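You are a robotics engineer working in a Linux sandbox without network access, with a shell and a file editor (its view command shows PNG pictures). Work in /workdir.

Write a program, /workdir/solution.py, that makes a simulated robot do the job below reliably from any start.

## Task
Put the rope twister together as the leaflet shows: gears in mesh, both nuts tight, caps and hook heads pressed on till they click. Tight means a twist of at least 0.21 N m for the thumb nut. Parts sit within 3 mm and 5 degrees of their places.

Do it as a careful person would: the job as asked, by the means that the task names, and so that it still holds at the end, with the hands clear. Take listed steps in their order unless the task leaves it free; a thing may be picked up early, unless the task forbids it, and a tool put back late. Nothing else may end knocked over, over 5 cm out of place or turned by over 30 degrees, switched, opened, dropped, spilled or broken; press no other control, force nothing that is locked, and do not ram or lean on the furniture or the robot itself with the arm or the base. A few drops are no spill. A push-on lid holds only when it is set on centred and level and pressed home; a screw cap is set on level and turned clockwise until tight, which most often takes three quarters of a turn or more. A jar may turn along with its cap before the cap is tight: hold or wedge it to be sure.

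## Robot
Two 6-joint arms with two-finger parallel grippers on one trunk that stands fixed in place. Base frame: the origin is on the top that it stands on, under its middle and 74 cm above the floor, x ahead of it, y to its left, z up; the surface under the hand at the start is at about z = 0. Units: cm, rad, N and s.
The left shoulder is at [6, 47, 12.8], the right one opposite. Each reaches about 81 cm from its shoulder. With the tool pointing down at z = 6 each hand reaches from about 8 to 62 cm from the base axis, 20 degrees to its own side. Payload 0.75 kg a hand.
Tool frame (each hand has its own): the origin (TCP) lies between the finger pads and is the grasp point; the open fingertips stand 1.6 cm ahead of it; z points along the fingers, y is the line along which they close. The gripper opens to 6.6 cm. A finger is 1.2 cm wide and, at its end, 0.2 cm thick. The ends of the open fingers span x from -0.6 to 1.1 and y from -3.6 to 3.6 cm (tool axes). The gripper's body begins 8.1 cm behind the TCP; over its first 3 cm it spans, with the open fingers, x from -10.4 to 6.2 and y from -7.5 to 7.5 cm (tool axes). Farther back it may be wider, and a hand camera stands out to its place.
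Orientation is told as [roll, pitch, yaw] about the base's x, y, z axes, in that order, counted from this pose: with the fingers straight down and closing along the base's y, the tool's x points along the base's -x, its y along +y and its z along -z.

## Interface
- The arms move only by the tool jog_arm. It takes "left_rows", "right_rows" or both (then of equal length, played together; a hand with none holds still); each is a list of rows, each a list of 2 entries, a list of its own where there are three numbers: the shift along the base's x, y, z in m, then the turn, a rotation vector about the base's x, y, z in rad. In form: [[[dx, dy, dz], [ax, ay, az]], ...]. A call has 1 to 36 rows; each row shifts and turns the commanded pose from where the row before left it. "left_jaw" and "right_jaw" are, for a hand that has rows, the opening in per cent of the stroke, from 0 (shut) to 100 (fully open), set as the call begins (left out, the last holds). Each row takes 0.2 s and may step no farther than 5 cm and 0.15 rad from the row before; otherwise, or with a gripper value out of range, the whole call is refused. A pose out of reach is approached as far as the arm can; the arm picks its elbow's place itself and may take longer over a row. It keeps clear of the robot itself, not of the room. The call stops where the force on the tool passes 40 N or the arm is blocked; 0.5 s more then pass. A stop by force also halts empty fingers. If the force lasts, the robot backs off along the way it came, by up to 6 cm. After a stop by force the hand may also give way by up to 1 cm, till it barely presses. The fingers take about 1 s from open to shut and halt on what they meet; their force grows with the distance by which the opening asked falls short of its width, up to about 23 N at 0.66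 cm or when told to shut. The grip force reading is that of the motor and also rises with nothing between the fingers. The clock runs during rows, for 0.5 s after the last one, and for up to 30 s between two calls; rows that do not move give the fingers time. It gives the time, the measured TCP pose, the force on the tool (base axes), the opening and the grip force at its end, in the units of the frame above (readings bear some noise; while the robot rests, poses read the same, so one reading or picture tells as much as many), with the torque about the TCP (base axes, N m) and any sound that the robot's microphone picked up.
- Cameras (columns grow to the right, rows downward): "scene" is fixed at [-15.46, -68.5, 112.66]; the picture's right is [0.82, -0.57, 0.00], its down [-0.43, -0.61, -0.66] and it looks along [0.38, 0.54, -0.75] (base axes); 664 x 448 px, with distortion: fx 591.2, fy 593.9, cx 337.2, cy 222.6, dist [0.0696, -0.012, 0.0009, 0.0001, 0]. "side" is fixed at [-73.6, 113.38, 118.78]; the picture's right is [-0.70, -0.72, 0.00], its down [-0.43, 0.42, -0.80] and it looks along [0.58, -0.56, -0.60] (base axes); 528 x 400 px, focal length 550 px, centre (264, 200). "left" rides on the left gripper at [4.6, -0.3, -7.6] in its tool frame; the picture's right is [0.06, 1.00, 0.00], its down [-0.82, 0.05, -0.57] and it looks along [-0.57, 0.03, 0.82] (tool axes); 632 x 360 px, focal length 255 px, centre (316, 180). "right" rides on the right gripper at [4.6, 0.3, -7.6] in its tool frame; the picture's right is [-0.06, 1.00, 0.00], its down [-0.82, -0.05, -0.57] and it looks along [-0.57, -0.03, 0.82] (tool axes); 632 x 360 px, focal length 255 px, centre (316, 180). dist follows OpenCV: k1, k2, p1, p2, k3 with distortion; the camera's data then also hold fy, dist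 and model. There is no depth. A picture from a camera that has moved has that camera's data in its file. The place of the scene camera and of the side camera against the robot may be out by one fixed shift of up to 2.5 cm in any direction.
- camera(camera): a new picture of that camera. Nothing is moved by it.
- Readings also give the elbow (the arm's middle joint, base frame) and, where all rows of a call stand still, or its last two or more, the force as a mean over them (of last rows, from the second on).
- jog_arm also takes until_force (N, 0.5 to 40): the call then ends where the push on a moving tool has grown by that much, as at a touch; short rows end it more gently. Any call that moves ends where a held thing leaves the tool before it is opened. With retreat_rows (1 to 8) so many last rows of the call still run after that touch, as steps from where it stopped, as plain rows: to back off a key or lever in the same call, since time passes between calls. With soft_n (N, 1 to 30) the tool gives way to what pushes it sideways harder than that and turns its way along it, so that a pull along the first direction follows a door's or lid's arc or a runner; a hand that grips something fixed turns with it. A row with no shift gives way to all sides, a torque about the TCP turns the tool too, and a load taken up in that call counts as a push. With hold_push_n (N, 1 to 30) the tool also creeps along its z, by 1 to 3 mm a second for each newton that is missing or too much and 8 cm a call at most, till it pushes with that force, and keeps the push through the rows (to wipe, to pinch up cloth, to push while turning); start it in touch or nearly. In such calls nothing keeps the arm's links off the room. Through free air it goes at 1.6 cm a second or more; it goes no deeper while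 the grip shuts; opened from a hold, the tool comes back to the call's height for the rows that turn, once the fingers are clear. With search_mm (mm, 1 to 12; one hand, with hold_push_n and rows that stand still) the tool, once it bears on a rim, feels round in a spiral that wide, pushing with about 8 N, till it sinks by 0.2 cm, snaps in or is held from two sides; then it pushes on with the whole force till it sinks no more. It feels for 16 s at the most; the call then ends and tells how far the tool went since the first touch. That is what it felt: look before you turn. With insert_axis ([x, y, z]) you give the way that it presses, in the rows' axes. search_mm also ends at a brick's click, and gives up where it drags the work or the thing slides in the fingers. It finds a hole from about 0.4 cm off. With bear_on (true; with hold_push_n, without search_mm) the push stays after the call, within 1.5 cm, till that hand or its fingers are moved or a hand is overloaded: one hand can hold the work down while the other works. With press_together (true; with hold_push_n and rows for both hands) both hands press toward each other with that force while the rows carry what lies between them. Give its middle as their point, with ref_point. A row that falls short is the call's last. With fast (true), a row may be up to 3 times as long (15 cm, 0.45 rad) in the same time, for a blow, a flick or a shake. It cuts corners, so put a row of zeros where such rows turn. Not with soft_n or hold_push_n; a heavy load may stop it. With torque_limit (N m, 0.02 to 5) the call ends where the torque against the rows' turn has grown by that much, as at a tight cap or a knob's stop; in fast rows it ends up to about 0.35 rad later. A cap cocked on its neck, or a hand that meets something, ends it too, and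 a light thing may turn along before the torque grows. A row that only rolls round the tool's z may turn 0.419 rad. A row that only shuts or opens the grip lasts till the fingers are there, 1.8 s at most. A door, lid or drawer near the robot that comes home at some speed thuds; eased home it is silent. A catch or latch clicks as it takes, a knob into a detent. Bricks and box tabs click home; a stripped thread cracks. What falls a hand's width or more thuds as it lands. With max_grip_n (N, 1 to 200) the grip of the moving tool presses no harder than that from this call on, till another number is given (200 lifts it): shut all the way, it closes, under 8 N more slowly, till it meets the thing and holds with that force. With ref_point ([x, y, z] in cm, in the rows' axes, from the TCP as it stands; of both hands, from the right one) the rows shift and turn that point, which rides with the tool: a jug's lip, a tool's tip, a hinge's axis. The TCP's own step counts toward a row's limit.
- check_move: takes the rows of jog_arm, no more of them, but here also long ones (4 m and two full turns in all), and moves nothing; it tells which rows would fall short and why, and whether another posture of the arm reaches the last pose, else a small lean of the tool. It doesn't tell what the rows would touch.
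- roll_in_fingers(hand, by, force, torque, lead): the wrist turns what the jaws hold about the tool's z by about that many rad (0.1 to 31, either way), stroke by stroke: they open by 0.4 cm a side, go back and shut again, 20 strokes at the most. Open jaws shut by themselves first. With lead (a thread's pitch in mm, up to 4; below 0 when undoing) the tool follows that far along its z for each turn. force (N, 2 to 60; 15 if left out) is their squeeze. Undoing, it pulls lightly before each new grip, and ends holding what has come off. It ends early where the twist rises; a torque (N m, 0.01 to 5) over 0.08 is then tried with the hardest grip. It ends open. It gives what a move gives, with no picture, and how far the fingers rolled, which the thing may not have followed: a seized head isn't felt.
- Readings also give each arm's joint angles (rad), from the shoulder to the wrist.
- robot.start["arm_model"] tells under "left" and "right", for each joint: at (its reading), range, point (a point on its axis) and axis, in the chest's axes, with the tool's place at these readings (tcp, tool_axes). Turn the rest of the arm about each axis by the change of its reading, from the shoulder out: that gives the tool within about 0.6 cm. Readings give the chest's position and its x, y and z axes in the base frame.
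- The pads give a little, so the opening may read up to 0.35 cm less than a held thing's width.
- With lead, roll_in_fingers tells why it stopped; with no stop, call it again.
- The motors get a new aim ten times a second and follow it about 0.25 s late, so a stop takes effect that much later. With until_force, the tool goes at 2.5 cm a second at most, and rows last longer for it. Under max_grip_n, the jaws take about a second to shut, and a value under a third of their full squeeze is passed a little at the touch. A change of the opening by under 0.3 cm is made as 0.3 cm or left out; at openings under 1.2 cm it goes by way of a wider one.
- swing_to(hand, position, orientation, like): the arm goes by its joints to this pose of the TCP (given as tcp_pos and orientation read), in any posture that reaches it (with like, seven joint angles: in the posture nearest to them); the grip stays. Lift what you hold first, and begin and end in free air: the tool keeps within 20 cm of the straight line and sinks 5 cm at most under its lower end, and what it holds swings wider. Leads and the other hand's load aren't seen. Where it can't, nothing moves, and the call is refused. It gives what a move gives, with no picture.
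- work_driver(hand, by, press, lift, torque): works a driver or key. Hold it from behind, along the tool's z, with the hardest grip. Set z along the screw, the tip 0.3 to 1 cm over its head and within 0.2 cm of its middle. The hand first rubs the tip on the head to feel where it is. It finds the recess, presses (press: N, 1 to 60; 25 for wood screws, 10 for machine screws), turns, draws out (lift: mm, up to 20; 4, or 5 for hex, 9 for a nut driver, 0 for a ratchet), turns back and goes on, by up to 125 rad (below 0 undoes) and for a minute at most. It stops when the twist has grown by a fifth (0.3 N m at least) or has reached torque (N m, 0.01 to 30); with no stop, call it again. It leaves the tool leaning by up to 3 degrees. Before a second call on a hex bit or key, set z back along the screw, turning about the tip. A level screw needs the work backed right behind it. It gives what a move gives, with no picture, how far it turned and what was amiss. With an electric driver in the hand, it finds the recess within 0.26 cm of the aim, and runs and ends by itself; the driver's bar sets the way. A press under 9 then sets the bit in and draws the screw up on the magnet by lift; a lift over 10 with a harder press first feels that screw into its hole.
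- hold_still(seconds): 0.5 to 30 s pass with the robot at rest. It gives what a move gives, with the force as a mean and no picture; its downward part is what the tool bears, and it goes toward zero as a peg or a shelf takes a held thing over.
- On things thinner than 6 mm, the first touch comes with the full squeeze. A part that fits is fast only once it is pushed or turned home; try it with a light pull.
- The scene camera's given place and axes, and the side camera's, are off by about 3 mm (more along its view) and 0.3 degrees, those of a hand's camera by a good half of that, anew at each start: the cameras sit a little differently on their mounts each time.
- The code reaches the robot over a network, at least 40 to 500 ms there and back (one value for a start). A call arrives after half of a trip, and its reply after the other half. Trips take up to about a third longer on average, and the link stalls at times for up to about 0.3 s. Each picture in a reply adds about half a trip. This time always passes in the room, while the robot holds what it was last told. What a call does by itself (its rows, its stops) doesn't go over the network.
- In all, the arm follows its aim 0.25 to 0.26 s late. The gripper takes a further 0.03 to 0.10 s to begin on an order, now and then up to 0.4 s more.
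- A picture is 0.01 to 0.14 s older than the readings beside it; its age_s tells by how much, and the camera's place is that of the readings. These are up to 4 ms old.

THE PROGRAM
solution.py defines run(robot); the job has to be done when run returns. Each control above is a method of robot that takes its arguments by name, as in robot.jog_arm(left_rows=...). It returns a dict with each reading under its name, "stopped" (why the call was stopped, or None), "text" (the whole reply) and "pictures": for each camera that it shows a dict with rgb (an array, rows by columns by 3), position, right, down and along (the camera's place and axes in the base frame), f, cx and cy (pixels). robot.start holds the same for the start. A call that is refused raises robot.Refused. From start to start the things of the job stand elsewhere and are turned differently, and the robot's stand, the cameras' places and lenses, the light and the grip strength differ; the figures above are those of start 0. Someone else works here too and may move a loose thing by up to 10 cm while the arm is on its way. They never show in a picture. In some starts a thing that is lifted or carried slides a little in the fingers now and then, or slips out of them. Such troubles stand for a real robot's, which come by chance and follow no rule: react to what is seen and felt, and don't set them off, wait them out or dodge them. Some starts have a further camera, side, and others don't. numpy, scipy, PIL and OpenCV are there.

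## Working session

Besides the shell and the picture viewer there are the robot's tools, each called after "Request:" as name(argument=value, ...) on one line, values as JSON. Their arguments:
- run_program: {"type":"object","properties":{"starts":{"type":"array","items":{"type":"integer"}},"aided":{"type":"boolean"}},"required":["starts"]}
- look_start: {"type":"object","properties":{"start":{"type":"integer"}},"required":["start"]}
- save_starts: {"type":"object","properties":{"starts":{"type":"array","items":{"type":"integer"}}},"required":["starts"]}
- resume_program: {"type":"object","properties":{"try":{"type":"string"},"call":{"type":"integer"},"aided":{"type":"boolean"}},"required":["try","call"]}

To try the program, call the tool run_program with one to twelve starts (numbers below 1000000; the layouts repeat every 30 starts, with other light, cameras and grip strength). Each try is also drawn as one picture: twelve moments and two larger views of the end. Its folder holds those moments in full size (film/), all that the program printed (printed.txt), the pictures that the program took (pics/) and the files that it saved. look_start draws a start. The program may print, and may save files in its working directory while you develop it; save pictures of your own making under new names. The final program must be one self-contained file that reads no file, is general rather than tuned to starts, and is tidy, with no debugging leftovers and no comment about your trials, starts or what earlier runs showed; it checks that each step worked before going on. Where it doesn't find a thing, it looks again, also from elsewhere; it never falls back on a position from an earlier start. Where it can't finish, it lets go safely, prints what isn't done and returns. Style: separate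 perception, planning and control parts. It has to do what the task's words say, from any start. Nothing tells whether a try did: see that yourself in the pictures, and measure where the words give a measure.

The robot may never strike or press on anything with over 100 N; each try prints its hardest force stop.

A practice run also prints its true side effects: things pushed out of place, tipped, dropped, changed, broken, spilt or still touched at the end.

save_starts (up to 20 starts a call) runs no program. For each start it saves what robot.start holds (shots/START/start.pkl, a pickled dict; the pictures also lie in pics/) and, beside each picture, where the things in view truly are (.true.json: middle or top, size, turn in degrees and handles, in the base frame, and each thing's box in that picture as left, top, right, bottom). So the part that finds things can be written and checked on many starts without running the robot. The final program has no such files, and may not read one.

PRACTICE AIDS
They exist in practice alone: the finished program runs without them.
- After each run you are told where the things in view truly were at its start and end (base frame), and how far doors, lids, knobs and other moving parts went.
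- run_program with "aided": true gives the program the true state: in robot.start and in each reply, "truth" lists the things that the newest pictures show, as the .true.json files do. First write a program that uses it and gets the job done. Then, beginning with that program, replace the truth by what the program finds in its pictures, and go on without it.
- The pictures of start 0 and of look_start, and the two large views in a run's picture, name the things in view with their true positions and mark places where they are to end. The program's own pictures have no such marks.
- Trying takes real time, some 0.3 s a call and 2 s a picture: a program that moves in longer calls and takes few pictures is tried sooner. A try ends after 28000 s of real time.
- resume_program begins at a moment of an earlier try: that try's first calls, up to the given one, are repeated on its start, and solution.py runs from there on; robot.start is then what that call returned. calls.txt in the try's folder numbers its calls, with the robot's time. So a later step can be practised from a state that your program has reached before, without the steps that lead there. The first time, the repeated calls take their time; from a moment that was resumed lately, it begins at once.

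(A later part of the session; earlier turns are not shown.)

```bash
cd /workdir; cat solution.py; wc -l src/*
```

```text
import sys; sys.path.insert(0,'/workdir/tools')
from tracing import traced
run=traced(mid=3)
   115 src/a_geometry.py
   291 src/b_models.py
   225 src/c_edges.py
   208 src/d_arm_model.py
   142 src/e_bench.py
   131 src/f_parts.py
   126 src/g_watch.py
   104 src/g_xstray.py
   397 src/h_plan.py
   185 src/m_arm.py
   453 src/p_control.py
  2377 total
```

```bash
cd /workdir; cat src/p_control.py
```

```text
# ======================================================================================
# Control: handling things
# ======================================================================================

class Handler:
    """Finds the parts, picks them up and sets them down, with one arm at work at a time."""

    SPOTS, PICKS = 5, 8
    SURE, LIKELY = 0.5, 0.35

    def __init__(self, robot):
        self.fitter, self.helper = Arm(robot, "left"), Arm(robot, "right")
        self.bench = Bench()
        self.working, self.surveys, self.outdated = None, 0, True

    def look(self, arm):
        picture = arm.look()
        held = [(arm.load.kind.bulk, inverse(arm.load.mount) @ arm.load.pose)] if arm.load else []
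        self.bench.sight_base(arm.calibration, picture, held)
        return picture

    def move(self, arm, goal, opening=None):
        if self.working not in (None, arm):
            self.park(self.working)
        self.working = arm
        arm.travel(plan_route(arm, pulled_in(arm, goal), Room(self.bench)), opening=opening)

    def park(self, arm):
        self.move(arm, PARKS[arm.hand])
        self.working = None

    def find_mount(self, arm):
        for turned in (0.0, -0.8, 0.8):
            arm.travel([FINGER_VIEWS[arm.hand] @ upright(0, 0, 0, turned)])
            pictures = []
            for opening in (1.2, 3.0, arm.STROKE):
                arm.grip(opening)
                pictures.append(arm.look())
            if arm.calibration.learn_mount(pictures):
                return
        raise Trouble(f"the {arm.hand} camera does not show its fingers")

    def find_base(self, arm):
        for spot in BASE_SEARCH:
            arm.travel([viewpoint(arm, np.array(spot), 32, 0.6, 2.5)])
            if self.bench.find_base(arm.calibration, arm.look()):
                return
        raise Trouble("the base is not to be seen")

    def calibrate(self, arm):
        """Learns an arm's errors from pictures of the base, and returns these."""
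        self.find_mount(arm)
        if self.bench.base is None:
            self.find_base(arm)
        pictures = []
        for view in BASE_VIEWS[arm.hand]:
            tool = viewpoint(arm, apply(self.bench.base, [2, 0, 0]), *view)
            if arm.calibration.solve(tool) is not None:
                arm.travel([tool])
                pictures.append(self.look(arm))
        if arm.calibration.count < 3:
            raise Trouble(f"the {arm.hand} camera cannot make out the base")
        if arm is self.fitter:
            self.bench.base = arm.calibration.anchor() @ self.bench.base
        arm.travel([pulled_in(arm, raised(arm.tool, 6)), PARKS[arm.hand]])
        return [(arm, picture) for picture in pictures]

    def prepare(self):
        self.helper.travel([PARKS[self.helper.hand]])
        self.survey(self.calibrate(self.fitter) + self.calibrate(self.helper))

    def survey(self, taken=()):
        """Looks the whole table over for the parts that are still to be fitted."""
        bench, taken = self.bench, list(taken)
        for arm in (self.helper, self.fitter):
            for tool in survey_poses(arm, bench, Room(bench), self.surveys):
                self.move(arm, tool, arm.STROKE)
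                taken.append((arm, self.look(arm)))
        for arm, picture in taken:
            arm.calibration.locate(picture)
        bench.take_stock([picture for _, picture in taken],
                         [arm.calibration.footing() for arm in (self.fitter, self.helper)])
        self.surveys, self.outdated = self.surveys + 1, False

    def look_round(self, point):
        """Close pictures of a point from several sides, by the arm that can take more of them."""
        room, pictures = Room(self.bench), []
        arm = max(self.fitter, self.helper, key=lambda arm: len(close_poses(arm, point, room)))
        for tool in close_poses(arm, point, room):
            self.move(arm, tool, arm.STROKE)
            pictures.append(self.look(arm))
        return pictures

    def look_round_base(self):
        return self.look_round(apply(self.bench.base, [2, 0, 1.5]))

    def confirm(self, thing):
        """Looks closely at a part that seems to stand in a new place: it may be upside down, or no part at all."""
        pictures = self.look_round(thing.middle)
        if len(pictures) > 1:
            self.bench.loose.remove(thing)
            if find := StraySearch(pictures, self.bench).on_table(thing.xy):
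                self.bench.loose.append(find.thing)

    def examine(self, xy):
        """The missing part that seems to lie at a spot of the table, in whatever posture, or None."""
        pictures = self.look_round(np.r_[xy, 1.0])
        return StraySearch(pictures, self.bench).on_table(xy) if pictures else None

    def search(self):
        """Surveys the table anew, and looks closely at what has changed on it and at the base.

        A doubtful find on the table counts only if its part turns up nowhere else."""
        bench, former, doubtful = self.bench, [thing for thing in self.bench.loose if thing.stands], []
        self.survey()
        for newcomer in [thing for thing in bench.loose if not thing.is_among(former)]:
            self.confirm(newcomer)
        for xy in bench.strange_spots()[:self.SPOTS]:
            if bench.missing() and not bench.accounts_for(xy) and (find := self.examine(xy)):
                if find.sureness > self.SURE:
                    bench.loose.append(find.thing)
                elif find.sureness > self.LIKELY:
                    doubtful.append(find)
        bench.map_ground()
        pictures = self.look_round_base()
        while bench.missing() and (find := StraySearch(pictures, bench).on_base()):
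            bench.loose.append(find.thing)
        for find in sorted(doubtful, key=lambda find: -find.evidence):
            if find.thing.kind in bench.missing() and not bench.accounts_for(find.thing.middle[:2]):
                bench.loose.append(find.thing)
                bench.map_ground()
        if all(thing.stands for thing in bench.loose):
            for gear in knocked_gears(pictures, bench):
                bench.fitted.remove(gear)
                self.outdated = True

    def lose(self, thing=None):
        if thing in self.bench.loose:
            self.bench.loose.remove(thing)
        self.outdated = True
        return Trouble("a part is not where it should be")

    def watch_load(self, arm):
        """Takes a picture, and makes sure of the part in the fingers and of how it sits."""
        picture = self.look(arm)
        if not arm.holds(arm.load.width) or not arm.load.follow(picture):
            raise self.lose()
        if arm.load.precarious:
            raise Trouble(f"the {arm.load.kind.name} has slid in the fingers")
        return picture

    def pick(self, grasp):
        """Picks a part up. Returns False, with nothing touched, if it has moved so that the grasp is in doubt."""
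        thing, arm, kind = grasp.thing, grasp.arm, grasp.thing.kind
        planned, clear = thing.pose, grasp.depth
        self.move(arm, raised(grasp.tool, clear + 4), grasp.opening)
        if not find_again(thing, self.look(arm), 3.0 if thing.stands else 0.9, self.bench.blockers):
            raise self.lose(thing)
        if norm(difference(thing.pose, planned) * (1, 1, 0, 0, 0, 4)) > 1.2:
            return False
        arm.run_in(raised(grasp.tool, clear))
        above = self.look(arm)
        if not find_again(thing, above, 0.8, self.bench.blockers):
            raise self.lose(thing)
        if arm.miss(raised(grasp.tool, clear)) > 0.15:
            arm.settle(raised(grasp.tool, clear), 0.15)
        stopped = arm.descend(grasp.tool)
        fit, thing.pose = fit_pose(kind, [above, self.look(arm)], thing.pose, (0.3, 0.3, 0.1, 0.003, 0.003, 0.1),
                                   (4, 3, 2, 1.5, 1.5), self.bench.blockers)
        if fit.support < 0.35:
            raise self.lose(thing)
        if stopped or norm(difference(grasp.tool, arm.tool)[:3] * (1, 1, 1.5)) > 0.6:
            raise Trouble(f"the fingers did not get round the {kind.name}")
        arm.grip(0)
        if not arm.holds(grasp.width):
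            raise Trouble(f"the fingers did not close on the {kind.name}")
        picture = self.look(arm)
        held = inverse(arm.tool) @ pinched(thing, arm.tool, picture)
        arm.load = Load(kind, grasp.width, held, picture, arm.calibration.mount())
        self.bench.loose.remove(thing)
        escape = plan_escape(thing, arm, Room(self.bench))
        if escape.any():
            arm.glide(escape)
        arm.rise(4)
        self.watch_load(arm)
        return True

    def let_go(self, arm, height=5.0):
        arm.relax()
        arm.grip(arm.opening + RELEASE_MARGIN + 0.15)
        arm.load = None
        arm.rise(height)

    def set_down(self, arm, spot):
        """Sets the held part on a spot, as upright as the hand can. In any doubt it is left to the next search."""
        kind = arm.load.kind

        def rest():
            return spot @ resting(kind, inverse(arm.load.pose))
        self.move(arm, raised(rest(), 4) @ inverse(arm.load.pose))
        with suppress(Trouble):
            self.watch_load(arm)
        arm.run_in(raised(rest(), 1.2) @ inverse(arm.load.pose))
        if arm.sink((arm.held - rest())[2, 3] + 0.25) or (arm.held - rest())[2, 3] > 0.7:
            self.bench.bare &= ~TableMap.within(spot[:2, 3], 6)
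            self.outdated = True
            raise Trouble("something lies on the spot")
        self.outdated |= not Thing(kind, rest()).stands
        if not self.outdated:
            self.bench.loose.append(Thing(kind, upright(*arm.held[:2, 3], 0, yaw_of(arm.held))))
        self.let_go(arm)

    def fetch(self, seat, shunned):
        """Gets a part for a seat into the fitting hand, by way of a free spot if it lies awkwardly."""
        for _ in range(self.PICKS):
            if self.outdated or not any(thing.kind is seat.kind for thing in self.bench.loose):
                self.search()
            if open_seats(self.bench)[0] is not seat:
                raise Trouble("a gear has come off its pin")
            grasp = plan_next(seat, self.fitter, self.helper, self.bench, shunned)
            if grasp is None:
                self.outdated = True
                raise Trouble(f"no {seat.kind.name} is to be seen within reach")
            fallen = not grasp.thing.stands
            try:
                picked = self.pick(grasp)
            except Trouble:
                shunned += [grasp.tool] * (fallen or not self.outdated)
                raise
            finally:
                self.outdated |= fallen
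            if picked and grasp.spot is None:
                return
            if picked:
                self.set_down(grasp.arm, grasp.spot)
        raise Trouble(f"the {seat.kind.name} could not be brought to the fitting hand")

    def free_hand(self):
        """Leaves the working hand open and in the air, and what it held on the table."""
        arm = self.working
        if arm is None:
            return
        arm.relax()
        self.outdated |= arm.load is not None
        if arm.load and arm.holds(arm.load.width):
            with suppress(Trouble):
                arm.rise(5)
                kind, hold = arm.load.kind, inverse(arm.load.pose)
                spot = plan_spot(kind, arm, hold, arm.tool[:2, 3], self.fitter, self.bench, Room(self.bench))[1]
                if spot is not None:
                    return self.set_down(arm, spot)
        self.let_go(arm)


# ======================================================================================
# Control: the assembly
# ======================================================================================

class Assembler(Handler):
    """Puts the parts on their seats and fastens them."""

    STEPS, NUT_STEPS, REPAIRS = 10, 28, 8
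    FEELERS = ((0, 0), (0, 0), (0.12, 0), (-0.12, 0), (0, 0.12), (0, -0.12))
    ROLL, NUT_OPENING, TIGHT, FIRM = 2.8, 4.5, 0.27, 0.33
    FIRM_PUSH, HARDEST_PUSH = 18.0, 27.0

    def height(self):
        """The height of the held part's foot over the base's top."""
        return self.fitter.held[2, 3] - BASE_TOP

    def aim(self, seat, former=None):
        """The pose on its seat for the part as it is held now, turned like a former aim if there is one."""
        if former is not None and seat.kind.teeth and seat.kind is not CENTRE_GEAR:
            yaws = seat_yaws(seat, self.bench)
            return seat_pose(seat, self.bench, yaws[np.argmin(np.abs(wrap(yaws - yaw_of(former))))])
        target = former
        if target is None:
            target = plan_seating(seat, inverse(self.fitter.load.pose), self.fitter, self.bench, Room(self.bench))
        if target is None:
            raise Trouble(f"the {seat.kind.name} sits too badly in the fingers")
        return target

    def line_up(self, seat, target, feeler):
        """Brings the held part right over its pin, by sight. Returns the aim."""
        arm = self.fitter
        for tries, gap in enumerate((1.5, 0.5, 0.5, 0.5, 0.5, 0.5)):
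            over = upright(*feeler, seat.entry - seat.home + gap)
            arm.run_in(over @ target @ inverse(arm.load.pose))
            picture = self.watch_load(arm)
            if seat.kind in (SMALL_GEAR, CRANK_GEAR):
                follow_turn(self.bench.fitted_one(CENTRE_GEAR), picture, arm.load, self.bench)
            target = self.aim(seat, target)
            error = difference(over @ target, arm.held)
            if tries and max(norm(error[:2]), 4 * norm(error[3:])) < 0.06 + 0.015 * tries:
                break
        return target

    def lower(self, seat):
        """Slides the held part down its pin in stages. Returns whether it went all the way."""
        stages = [level for level in (seat.entry - 0.8, 0.5 * bool(seat.kind.teeth)) if level > seat.rest + 0.4]
        for level, slack in [(level, 0.4) for level in stages] + [(seat.rest - 0.3, 0.55)]:
            if self.fitter.sink(self.height() - level) or self.height() > level + slack:
                return False
        return True

    def put_on(self, seat, shunned):
        """Puts a part on its pin and lets go. Returns whether it needs no further fastening."""
        arm = self.fitter
        self.fetch(seat, shunned)
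        arm.clicked, target = False, self.aim(seat)
        self.move(arm, raised(target, seat.entry - seat.home + 3.6) @ inverse(arm.load.pose))
        self.watch_load(arm)
        for feeler in self.FEELERS:
            target = self.line_up(seat, target, feeler)
            if self.lower(seat):
                break
            arm.relax()
            arm.rise(max(seat.entry + 1.5 - self.height(), 0.5))
        else:
            raise Trouble(f"the {seat.kind.name} does not go onto its pin")
        fast = seat.rest == seat.home or seat.kind is CAP and self.press()
        if seat.kind is NUT:
            arm.roll(-self.ROLL, 0.25, torque_limit=0.12)
        self.let_go(arm)
        return fast

    def press(self):
        """Pushes down harder and harder, and firmly even after a click. Returns whether the part has clicked."""
        arm = self.fitter
        for _ in range(12):
            if arm.sink(0.5) or arm.push > (self.FIRM_PUSH if arm.clicked else self.HARDEST_PUSH):
                break
        return arm.clicked

    def press_on(self, seat, head, picture):
        """Presses a cap or a hook head home with the fingertips, which take a head's loop between them."""
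        arm, top = self.fitter, head[2, 3] - BASE_TOP - seat.home + seat.kind.shape.height
        headings = loop_yaw(picture, head) + np.array([0, np.pi]) if seat.kind is HOOK else HEADINGS
        over = plan_hover(seat, top + 2.7, arm, self.bench, Room(self.bench), 1.5, headings)
        self.move(arm, raised(over, 2), 1.5)
        arm.settle(over, 0.1)
        arm.sink(2.3)
        arm.grip(0)
        clicked = arm.opening < 0.6 and self.press()
        arm.relax()
        arm.grip(1.5)
        arm.rise(4)
        return clicked

    def tighten(self):
        """Turns on in small steps, over a lobe if the fingers slip. Returns whether the nut bore a tight twist."""
        arm, borne = self.fitter, 0.0
        last = max(arm.command[5] - 0.85, -self.ROLL - 0.1)
        while borne < self.FIRM and arm.command[5] > last:
            before = arm.twist
            if arm.roll(arm.command[5] - 0.04, 0.02):
                break
            borne = max(borne, (before + arm.twist) / 2)
        return borne >= self.TIGHT

    def screw_on(self, nut, stroke):
        """Turns a nut down its stud by one stroke of the wrist. Returns whether it is tight."""
        arm = self.fitter
        arm.roll(self.ROLL - 0.2 * (stroke % 3), 0.4, opening=self.NUT_OPENING)
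        goal = hand_pose(nut[:3, 3] + UP * (NUT.grip[2] + 0.15 + GRIP_CENTRE[2]), heading_of(arm.tool))
        arm.settle(raised(goal, 2), 0.15)
        if not arm.descend(goal):
            arm.grip(0)
        if not arm.holds(NUT.width):
            raise Trouble("the fingers did not close on the thumb nut")
        tight = bool(arm.roll(-self.ROLL, 0.2, torque_limit=0.12)) and self.tighten()
        arm.relax()
        arm.grip(self.NUT_OPENING)
        arm.rise(5)
        return tight

    def inspect(self, seat):
        """The pose of the part on a seat's pin, or None if three views show none, and the last picture."""
        arm, lowest = self.fitter, seat_pose(seat, self.bench)
        for view in range(3):
            if view or self.working is not arm or not sees_from_above(arm, seat.kind, lowest):
                headings = HEADINGS[np.abs(wrap(HEADINGS - heading_of(arm.tool) - 2)) < 0.7] if view else HEADINGS
                over = plan_hover(seat, seat.kind.top + 3, arm, self.bench, Room(self.bench), arm.STROKE, headings)
                self.move(arm, over, arm.STROKE)
            picture = self.look(arm)
            seen = find_on_pin(seat.kind, picture, lowest, seat.entry - seat.home, self.bench.blockers)
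            if seen is not None:
                break
        return seen, picture

    def fell_on(self, seat):
        """Whether a part that went missing has landed on its pin, as seen from high above."""
        return seat.kind in self.bench.missing() and shows_on_pin(
            seat.kind, self.look_round_base(), seat_pose(seat, self.bench), seat.entry - seat.home, self.bench.blockers)

    def fill(self, seat):
        """Works on a seat until a picture shows its part home. A nut has to prove tight twice."""
        kind, seen, picture, shunned, troubles, proofs = seat.kind, None, None, [], [], 0
        for step in range(self.NUT_STEPS if kind is NUT else self.STEPS):
            if len(troubles) >= self.STEPS:
                break
            try:
                if seen is None:
                    fast = self.put_on(seat, shunned)
                else:
                    fast = self.screw_on(seen, step) if kind is NUT else self.press_on(seat, seen, picture)
            except Trouble as trouble:
                fast = seat.rest == seat.home
                troubles.append(trouble)
                self.free_hand()
                if open_seats(self.bench)[0] is not seat:
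                    return
                if seen is None and not self.fell_on(seat):
                    continue
            proofs = proofs + 1 if fast else 0
            seen, picture = self.inspect(seat)
            if seen is None:
                self.outdated = True
            elif proofs > (kind is NUT) and seen[2, 3] - BASE_TOP < seat.home + 0.33:
                return self.bench.fitted.append(Thing(kind, seat_pose(seat, self.bench, yaw_of(seen))))
            elif seat.rest == seat.home or seen[2, 3] - BASE_TOP > seat.rest + 0.6:
                self.bench.loose.append(Thing(kind, seen))
                seen = None
        raise Trouble(f"the {kind.name} would not go home" + (f" ({troubles[-1]})" if troubles else ""))

    def assemble(self):
        self.prepare()
        for _ in range(len(SEATS) + self.REPAIRS):
            if seats := open_seats(self.bench):
                self.fill(seats[0])
        if open_seats(self.bench):
            raise Trouble("the gears do not stay on their pins")

    def withdraw(self):
        """Puts down whatever is held and takes the working hand away."""
        for _ in range(3):
            with suppress(Trouble):
                if self.working is not None:
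                    self.free_hand()
                    self.park(self.working)


def run(robot):
    assembler = Assembler(robot)
    try:
        assembler.assemble()
    except Trouble as trouble:
        undone = [seat.kind.name for seat in open_seats(assembler.bench)]
        print(f"Stopped: {trouble}. Not fitted: {', '.join(undone)}.")
    finally:
        assembler.withdraw()
```

```bash
cd /workdir; cat src/e_bench.py src/f_parts.py src/g_xstray.py
```

```text
# ======================================================================================
# Perception: the base and the parts
# ======================================================================================

class Bench:
    """What is known of the table: the base, the loose parts and those that are fitted."""

    def __init__(self):
        self.base = self.leaflet = self.table = self.fixtures = self.backdrop = None
        self.loose, self.fitted = [], []
        self.ground, self.bare = np.zeros(TableMap.SIZE), np.zeros(TableMap.SIZE, bool)

    def fitted_one(self, kind):
        return next(thing for thing in self.fitted if thing.kind is kind)

    def missing(self):
        """How many parts of each kind are neither fitted nor known to lie on the table."""
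        known = [thing.kind for thing in self.loose + self.fitted]
        return Counter({kind: kind.count for kind in KINDS}) - Counter(known)

    def take_stock(self, pictures, feet):
        """Finds the loose parts and the obstacles anew."""
        self.table, self.loose = TableMap(pictures, self.base), []
        if self.leaflet is None:
            self.leaflet = self.table.find_leaflet()
        self.fixtures = fixture_heights(feet, self.leaflet)
        self.loose = find_parts(pictures, self.table, self, self.missing())
        self.map_ground()

    def map_ground(self):
        """Notes the heights of all that is no part: the fixtures and whatever else lies about."""
        parts = np.any([TableMap.within(thing.middle[:2], thing.kind.shape.radius + 1.8) for thing in self.loose] + [
            TableMap.inside(self.base, BASE_OUTLINE[0] - 1.8, BASE_OUTLINE[2] + 1.8)], axis=0)
        odd = self.table.odd * ~parts
        if self.backdrop is None:
            self.backdrop = cv2.dilate(odd, np.ones((5, 5))) > 0.35
        clutter = cv2.morphologyEx((odd > 0.7).astype(np.uint8), cv2.MORPH_OPEN, np.ones((5, 5)))
        self.ground = np.maximum(self.fixtures, 2.5 * clutter)
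        self.bare = (self.table.seen > 0.3) & (self.ground == 0)

    def accounts_for(self, xy):
        return any(thing.covers(xy, 1.5) for thing in self.loose)

    def strange_spots(self):
        """Where the table shows something that is no known part; what was not there at first comes first."""
        spots = [xy for xy in self.table.spots(0, 1) if self.is_free(xy, 1.0) and not self.accounts_for(xy)]
        return sorted(spots, key=lambda xy: self.backdrop[TableMap.cells(xy)])

    def is_free(self, xy, margin=0.0):
        """Whether a spot lies on this job's stretch of the table, away from the fixtures."""
        return (xy[0] > -2 and abs(xy[1] - self.base[1, 3]) <= WORK_SPAN
                and not self.fixtures[TableMap.cells(xy + polar(margin, np.arange(8) * np.pi / 4))].any())

    def blockers(self, picture, apart=None, base=True):
        to_camera = inverse(picture.pose)
        found = [(thing.kind.shape, to_camera @ thing.pose) for thing in self.fitted if thing is not apart]
        return found + [(BASE, to_camera @ self.base)] * base

    def find_base(self, calibration, picture):
        """Searches a picture from straight above for the base."""
        middle = picture.on_level([picture.lens[1:3] - (0, 50)], BASE_TOP)[0]
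        trials = [inverse(picture.pose) @ upright(*middle, yaw) @ upright(-2, 0)
                  for yaw in np.radians(np.arange(0, 360, 5))]
        fits = []
        for _, rough in sweep(picture, BASE, trials, 120, 4)[:6]:
            trials = [rough @ upright(0, 0, z, yaw) for z in (-1.5, 0, 1.5) for yaw in (-0.04, 0, 0.04)]
            fits.append(fit_base(picture, sweep(picture, BASE, trials, 8, 2)[0][1], 1.5, ()))
        fit, to_camera = max(fits, key=lambda found: found[0].support)
        if fit.support < 0.6:
            return False
        seen = picture.pose @ to_camera
        self.base = upright(*seen[:2, 3], BASE_TOP, yaw_of(seen))
        calibration.add_sighting(picture, fit.matches[0], self.base, to_camera)
        return True

    def sight_base(self, calibration, picture, held=()):
        """Corrects a picture's pose, and the calibration, by the base if the picture shows it."""
        to_camera = inverse(picture.pose) @ self.base
        blockers = self.blockers(picture, base=False) + list(held)
        if calibration.count < 4:
            trials = [to_camera @ upright(0, 0, z, yaw) for z in (-1, 0, 1) for yaw in np.linspace(-0.12, 0.12, 9)]
            found, doubt = sweep(picture, BASE, trials, 40 + 30 * (calibration.count == 0), 2, blockers), 1.0
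        else:
            found, doubt = sweep(picture, BASE, [to_camera], 6, 1, blockers), 0.15
        if not found:
            return False
        fit, to_camera = fit_base(picture, found[0][1], doubt, blockers)
        if fit.support < 0.55 or fit.amount < 40:
            return False
        calibration.add_sighting(picture, fit.matches[0], self.base, to_camera)
        calibration.locate(picture)
        return True


def fixture_heights(feet, leaflet):
    """A height map of the robot's trunk and feet, this job's leaflet and the next one's, and the wall behind them."""
    layers = [height * TableMap.within(np.mean(feet, axis=0) - TRUNK_SETBACK, radius) for radius, height in TRUNK]
    layers += [height * TableMap.within(foot, radius) for foot in feet for radius, height in ARM_FOOT]
    if leaflet is not None:
        depth, aside = np.moveaxis((TableMap.XY - leaflet[:2, 3]) @ leaflet[:2, :2], -1, 0)
        slope = np.clip(2 * np.ceil(LEAFLET_SLOPE * depth / 2), 0, LEAFLET_HEIGHT)
        layers += [slope * ((np.abs(aside) < LEAFLET_WIDTH / 2) | (aside < NEXT_LEAFLET)), 99.0 * (depth > WALL_DEPTH)]
    return np.max(layers, axis=0)


def fit_base(picture, to_camera, doubt, blockers):
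    reaches = (8, 6, 4, 3, 2, 1.5) if doubt > 0.5 else (3, 2, 1.5, 1.5)
    fit = fit_edges([(picture, BASE, lambda x: nudge(x) @ to_camera, blockers)], np.zeros(6),
                    np.repeat([doubt, doubt / 20], 3), reaches)
    return fit, nudge(fit.x) @ to_camera


def yaw_trials(kind):
    if not kind.period:
        return [0.0]
    return np.arange(0, kind.period, 0.2 / kind.shape.radius)


def fit_pose(kind, pictures, guess, spread, reaches, blockers=lambda picture: ()):
    """Refines a part's pose; the spread is that of its shift and its turn."""
    views = [(p, kind.shape, lambda x, eye=inverse(p.pose): eye @ nudged(guess, x), blockers(p)) for p in pictures]
    fit = fit_edges(views, np.zeros(6), spread, reaches)
    return fit, nudged(guess, fit.x)


def search_near(kind, picture, guess, reach, yaws, blockers=lambda picture: ()):
    """The best fit of a part that has the guess's height and tilt and is up to reach cm from it, or None."""
    scale = picture.lens[0] / norm(picture.pose[:3, 3] - guess[:3, 3])
    trials = [inverse(picture.pose) @ guess @ upright(0, 0, 0, yaw) for yaw in yaws]
    found = sweep(picture, kind.shape, trials, int(reach * scale) + 1, 1 + (reach * scale > 25), blockers(picture))
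    fits = []
    for score, to_camera in found[:3]:
        if score < 0.93 * found[0][0]:
            break
        seen = picture.pose @ to_camera
        foot = picture.on_level(picture.pixels([seen[:3, 3]]), guess[2, 3])[0]
        moved = pose(guess[:3, :3] @ turn(UP * yaw_of(inverse(guess) @ seen)), foot)
        fits.append(fit_pose(kind, [picture], moved, (0.5, 0.5, 0.12, 0.004, 0.004, 0.15), (4, 3, 2, 1.5, 1.5),
                             blockers))
    return max(fits, key=lambda found: found[0].support, default=None)


class TableMap:
    """How little each spot of the table looks like bare table, as voted by several pictures."""

    CELL, CORNER, SIZE = 0.25, np.array([-6.0, -36.0]), (332, 384)
    XY = CORNER + CELL * np.moveaxis(np.indices(SIZE), 0, -1)

    def __init__(self, pictures, base):
        self.on_base = self.inside(base, BASE_OUTLINE[0] - 0.3, BASE_OUTLINE[2] + 0.3)
        votes, self.seen = np.zeros(self.SIZE), np.zeros(self.SIZE)
        for picture in pictures:
            odd, weight = self.vote(picture)
            votes, self.seen = votes + odd * weight, self.seen + weight
        self.odd = (votes / (self.seen + 0.02)).astype(np.float32)

    @classmethod
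    def inside(cls, frame, low, high):
        """Which cells lie in a rectangle that is given in a frame."""
        local = (cls.XY - frame[:2, 3]) @ frame[:2, :2]
        return np.all((local > low) & (local < high), axis=-1)

    @classmethod
    def within(cls, centre, radius):
        return np.linalg.norm(cls.XY - centre, axis=-1) < radius

    @classmethod
    def cells(cls, xy):
        index = np.rint(np.clip((xy - cls.CORNER) / cls.CELL, 0, np.array(cls.SIZE) - 1)).astype(int)
        return index[..., 0], index[..., 1]

    def vote(self, picture):
        points = np.c_[self.XY.reshape(-1, 2), np.full(self.on_base.size, 0.6)]
        weight = picture.quality(points).reshape(self.SIZE)
        if np.sum(weight[~self.on_base] > 0.1) < 100:
            return 0.0, 0.0
        pixels = picture.pixels(points).reshape(*self.SIZE, 2)
        colour = np.log(picture.smooth + 15)
        light = colour.mean(axis=2)
        chroma = picture.sample(pixels, colour - light[..., None])
        chroma -= np.median(chroma[(weight > 0.1) & ~self.on_base], axis=0)
        levels = np.clip((light - 2.7) * 87, 0, 255).astype(np.uint8)
        contrast = cv2.morphologyEx(cv2.absdiff(levels, cv2.medianBlur(levels, 51)), cv2.MORPH_CLOSE, np.ones((5, 5)))
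        odd = np.maximum(np.linalg.norm(chroma, axis=2) / 0.1, picture.sample(pixels, contrast) / 10) - 0.45
        return np.clip(odd, 0, 1), weight

    def contrast(self, within, around):
        """By how much the cells under one mask stand out from those under another, at each cell."""
        kernel = (within / within.sum() - around / around.sum()).astype(np.float32)
        return cv2.filter2D(self.odd, -1, kernel, borderType=cv2.BORDER_CONSTANT)

    def spots(self, inner, outer):
        """The middles of whatever looks like a ring or disc with these radii, clearest first."""
        span = int((outer + 2.2) / self.CELL)
        radius = self.CELL * np.hypot(*np.mgrid[-span:span + 1, -span:span + 1])
        around = (radius > outer + 1.0) & (radius < outer + 2.0) | (radius < inner - 0.8)
        score = self.contrast((radius >= inner) & (radius <= outer), around)
        peaks = (score >= cv2.dilate(score, np.ones((span + 1,) * 2, np.uint8))) & (score > 0.3) & ~self.on_base
        return self.XY[peaks][np.argsort(-score[peaks])]

    def find_leaflet(self):
        """The frame at the middle of the leaflet's foot, with x pointing into it, or None."""
        span = int((LEAFLET_WIDTH / 2 + 4) / self.CELL)
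        offsets = self.CELL * np.moveaxis(np.mgrid[-span:span + 1, -span:span + 1], 0, -1)
        found = []
        for yaw in np.linspace(-0.15, 0.15, 11):
            depth, aside = np.moveaxis(offsets @ turn(UP * yaw)[:2, :2], -1, 0)
            beyond = np.maximum(-depth, np.abs(aside) - LEAFLET_WIDTH / 2)
            near = depth < 6
            score = self.contrast(near & (beyond < 0.3) & (beyond > -0.7), near & (beyond > 1.2) & (beyond < 2.5))
            score[self.on_base] = 0
            found.append((score.max(), upright(*self.XY.reshape(-1, 2)[score.argmax()], 0, yaw)))
        score, frame = max(found, key=lambda trial: trial[0])
        return frame if score > 0.45 else None


SIZE_CLASSES = (((3.7, 6.7), (HORSESHOE,)),
                ((0.0, 3.4), (CENTRE_GEAR, CRANK_GEAR)),
                ((0.0, 1.0), (SMALL_GEAR, NUT, HOOK, SPACER, CAP)))


def best_views(pictures, xy, radius, count):
    """The pictures that show most of a disc on the table best."""
    rim = np.c_[xy + polar(radius, np.arange(12) * np.pi / 6), np.ones(12)]
    qualities = [picture.quality(rim) for picture in pictures]
    merits = [q.mean() * np.mean(q > 0) ** 3 * (np.mean(q > 0) > 0.45) for q in qualities]
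    return [pictures[i] for i in np.argsort(merits)[::-1][:count] if merits[i] > 0.02]


def has_tone(kind, picture, placed):
    """Whether the top of a part that stands there has its kind's colour."""
    angles = np.arange(16) * np.pi / 8
    top, table = (np.median(np.log(np.maximum(picture.sample(picture.pixels(apply(
        placed, np.c_[polar(radius, angles), np.full(16, z)]))[None])[0], 0) + 15), axis=0)
        for radius, z in ((0.36 * kind.width, kind.shape.height), (kind.shape.radius + 1.2, 0)))
    change = top - table
    return all(low < value < high for value, (low, high) in zip((change.mean(), change[0] - change[2]), kind.tone))


def recognise(kinds, views, xy, blockers):
    """The score and the thing that explain best what stands near a spot."""
    def scored(kind, picture, guess, reach, yaws):
        found = search_near(kind, picture, guess, reach, yaws, blockers)
        if found is None:
            return 0.0, guess
        return found[0].support - 0.25 * (not has_tone(kind, picture, found[1])), found[1]

    first = [(*scored(kind, views[0], upright(*xy), 1.4, yaw_trials(kind)), kind) for kind in kinds]
    results = []
    for score, placed, kind in sorted(first, key=lambda trial: -trial[0])[:2]:
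        standing = upright(*placed[:2, 3], 0, yaw_of(placed))
        others = [scored(kind, view, standing, 0.5, [0.0])[0] for view in views[1:] if score > 0.35]
        results.append((np.mean([score, max(others, default=score - 0.05)]), Thing(kind, standing)))
    return max(results, key=lambda result: result[0])


def find_parts(pictures, table, bench, wanted):
    """The parts that the pictures show standing on the table, as many of each kind as are wanted at most."""
    found = []
    for (inner, outer), kinds in SIZE_CLASSES:
        for xy in table.spots(inner, outer):
            sure = [thing.kind for score, thing in found if score > 0.8]
            if all(sure.count(kind) >= wanted[kind] for kind in kinds):
                break
            views = best_views(pictures, xy, outer + 0.6, 3)
            if views and bench.is_free(xy) and not any(thing.covers(xy, 0.6) for _, thing in found):
                score, thing = recognise(kinds, views, xy, bench.blockers)
                if score > 0.66 and not any(other.covers(thing.xy, 0.6) for _, other in found):
                    found.append((score, thing))
    found.sort(key=lambda result: -result[0])
    return [thing for kind in KINDS for thing in [thing for _, thing in found if thing.kind is kind][:wanted[kind]]]


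def flipped(shape, placed):
    return placed @ pose(np.diag([1.0, -1.0, -1.0]), 2 * shape.middle)


@dataclass
class Find:
    """A part as some pictures seem to show it, with the weight of their evidence and how sure that is."""
    evidence: float
    sureness: float
    thing: Thing


class StraySearch:
    """Finds a part that has fallen, in any posture, by the edges that the known things do not explain."""

    SAMPLES, CANDIDATES, REACH = 70, 10, 2.75

    def __init__(self, pictures, bench):
        self.pictures, self.bench = pictures, bench
        fresh = [self.unexplained(picture) for picture in pictures]
        self.maps = {slack: [spread_out(maps, slack) for maps in fresh] for slack in (1, 3)}

    def known(self, picture):
        loose = [(thing.kind.shape, inverse(picture.pose) @ thing.pose) for thing in self.bench.loose]
        return self.bench.blockers(picture) + loose

    def unexplained(self, picture):
        maps, known = picture.edge_maps((0, 0), picture.open.shape[::-1]), self.known(picture)
        explained = np.zeros(maps.shape, np.uint8)
        for i, (shape, to_camera) in enumerate(known):
            _, pixels, normals, _, _ = visible_edges(picture, shape, to_camera, known[:i] + known[i + 1:])
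            columns, rows = np.rint(pixels).astype(int).T
            explained[(direction_of(normals) + np.arange(-2, 3)[:, None]) % 8, rows, columns] = 1
        return maps * [cv2.dilate(mask, np.ones((5, 5), np.uint8)) == 0 for mask in explained]

    def slide(self, shape, placed, offsets, slack):
        """The best score of a pose that is moved by each of the offsets, and the moved pose."""
        total, centres = 0.0, apply(placed, shape.middle) + np.vstack([np.zeros(3), offsets])
        for picture, maps in zip(self.pictures, self.maps[slack]):
            to_camera, seen_from = inverse(picture.pose) @ placed, apply(inverse(picture.pose), centres)
            points, tangents, _ = shape.edges(inverse(to_camera)[:3, 3])
            chosen = slice(None, None, len(points) // self.SAMPLES + 1)
            pixels, ahead = (picture.project(apply(to_camera, (points + k * tangents)[chosen])) for k in (0, 0.01))
            middles, scales = picture.project(seen_from), seen_from[0, 2] / np.maximum(seen_from[1:, 2:], 3)
            columns, rows = (np.clip(middles[1:, k, None] + 0.5 + scales * (pixels[:, k] - middles[0, k]), 0, size - 1)
                             .astype(int) for k, size in enumerate(maps.shape[:0:-1]))
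            total += maps[direction_of((ahead - pixels)[:, ::-1] * (1, -1)), rows, columns].mean(axis=1)
        return total.max() / len(self.pictures), upright(*offsets[total.argmax()]) @ placed

    def rough(self, shape, spots, heights):
        """The likeliest poses near the spots, with the shape's lowest point at one of the heights."""
        offsets, found = grid(*[np.linspace(-self.REACH, self.REACH, 12)] * 2, heights - heights.mean()), []
        for i, tilt in enumerate(np.arccos(np.linspace(1, -1, int(150 + 40 * shape.radius)))):
            placed = shape.grounded(turn([*polar(tilt, 2.4 * i), 0]))
            found += [self.slide(shape, upright(*spot, heights.mean()) @ placed, offsets, 3) for spot in spots]
        likeliest = []
        for _, placed in sorted(found, key=lambda trial: -trial[0]):
            if len(likeliest) < self.CANDIDATES and all(
                    norm(apply(placed - other, shape.middle)) > 1 or abs(placed[:3, 2] @ other[:3, 2]) < 0.9
                    for other in likeliest):
                likeliest.append(placed)
        return likeliest

    def refine(self, kind, placed):
        """The best fit near a rough pose: its weight of evidence, how sure it is, and the pose."""
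        for reach, slack, reaches in ((0.6, 3, (6, 5, 4)), (0.5, 1, (5, 4, 3, 2)), (0.25, 1, (3, 2, 1.5, 1.5))):
            offsets = grid(*[np.linspace(-reach, reach, 5)] * 3)
            trials = [self.slide(kind.shape, placed @ upright(0, 0, 0, yaw), offsets, slack)
                      for yaw in yaw_trials(kind)]
            fit, placed = fit_pose(kind, self.pictures, max(trials, key=lambda trial: trial[0])[1],
                                   np.repeat([0.4, 0.2], 3), reaches, self.known)
        sureness = fit.support * self.slide(kind.shape, placed, np.zeros((1, 3)), 1)[0]
        return sureness * np.sqrt(fit.amount), sureness, placed

    def find(self, kind, spots, heights):
        """The likeliest part of a kind near the spots."""
        figure, shape, known = kind.figure, kind.figure.shape, self.bench.loose + self.bench.fitted
        fits = [self.refine(figure, placed) for placed in self.rough(shape, spots, heights)]
        fits.append(self.refine(figure, flipped(shape, max(fits, key=lambda fit: fit[0])[2])))
        evidence, sureness, placed = max(fits, key=lambda fit: fit[0] * (not Thing(kind, fit[2]).is_among(known)))
        if kind in (SPACER, HORSESHOE) and placed[2, 2] < 0:
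            placed = flipped(shape, placed)
        if Thing(kind, placed).stands:
            placed = upright(*placed[:2, 3], 0, yaw_of(placed))
        return Find(evidence, sureness, Thing(kind, placed))

    @staticmethod
    def likeliest(finds, least):
        return max((find for find in finds if find.sureness > least), key=lambda find: find.evidence, default=None)

    def on_table(self, xy):
        """The missing part that seems to lie on the table at a spot, or None."""
        finds = []
        for kind in self.bench.missing():
            steps = np.arange(np.ceil(kind.shape.radius / self.REACH))
            finds.append(self.find(kind, xy + 2 * self.REACH * (grid(steps, steps) - steps.mean()), np.zeros(1)))
        return self.likeliest(finds, 0.27)

    def on_base(self):
        """A missing part that seems to lie on the base, or None."""
        spots = apply(self.bench.base, grid([-6, 0, 6, 11], [-5.5, 0, 5.5], [0]))[:, :2]
        return self.likeliest([self.find(kind, spots, np.arange(1.3, 7, 0.5)) for kind in self.bench.missing()], 0.2)
```

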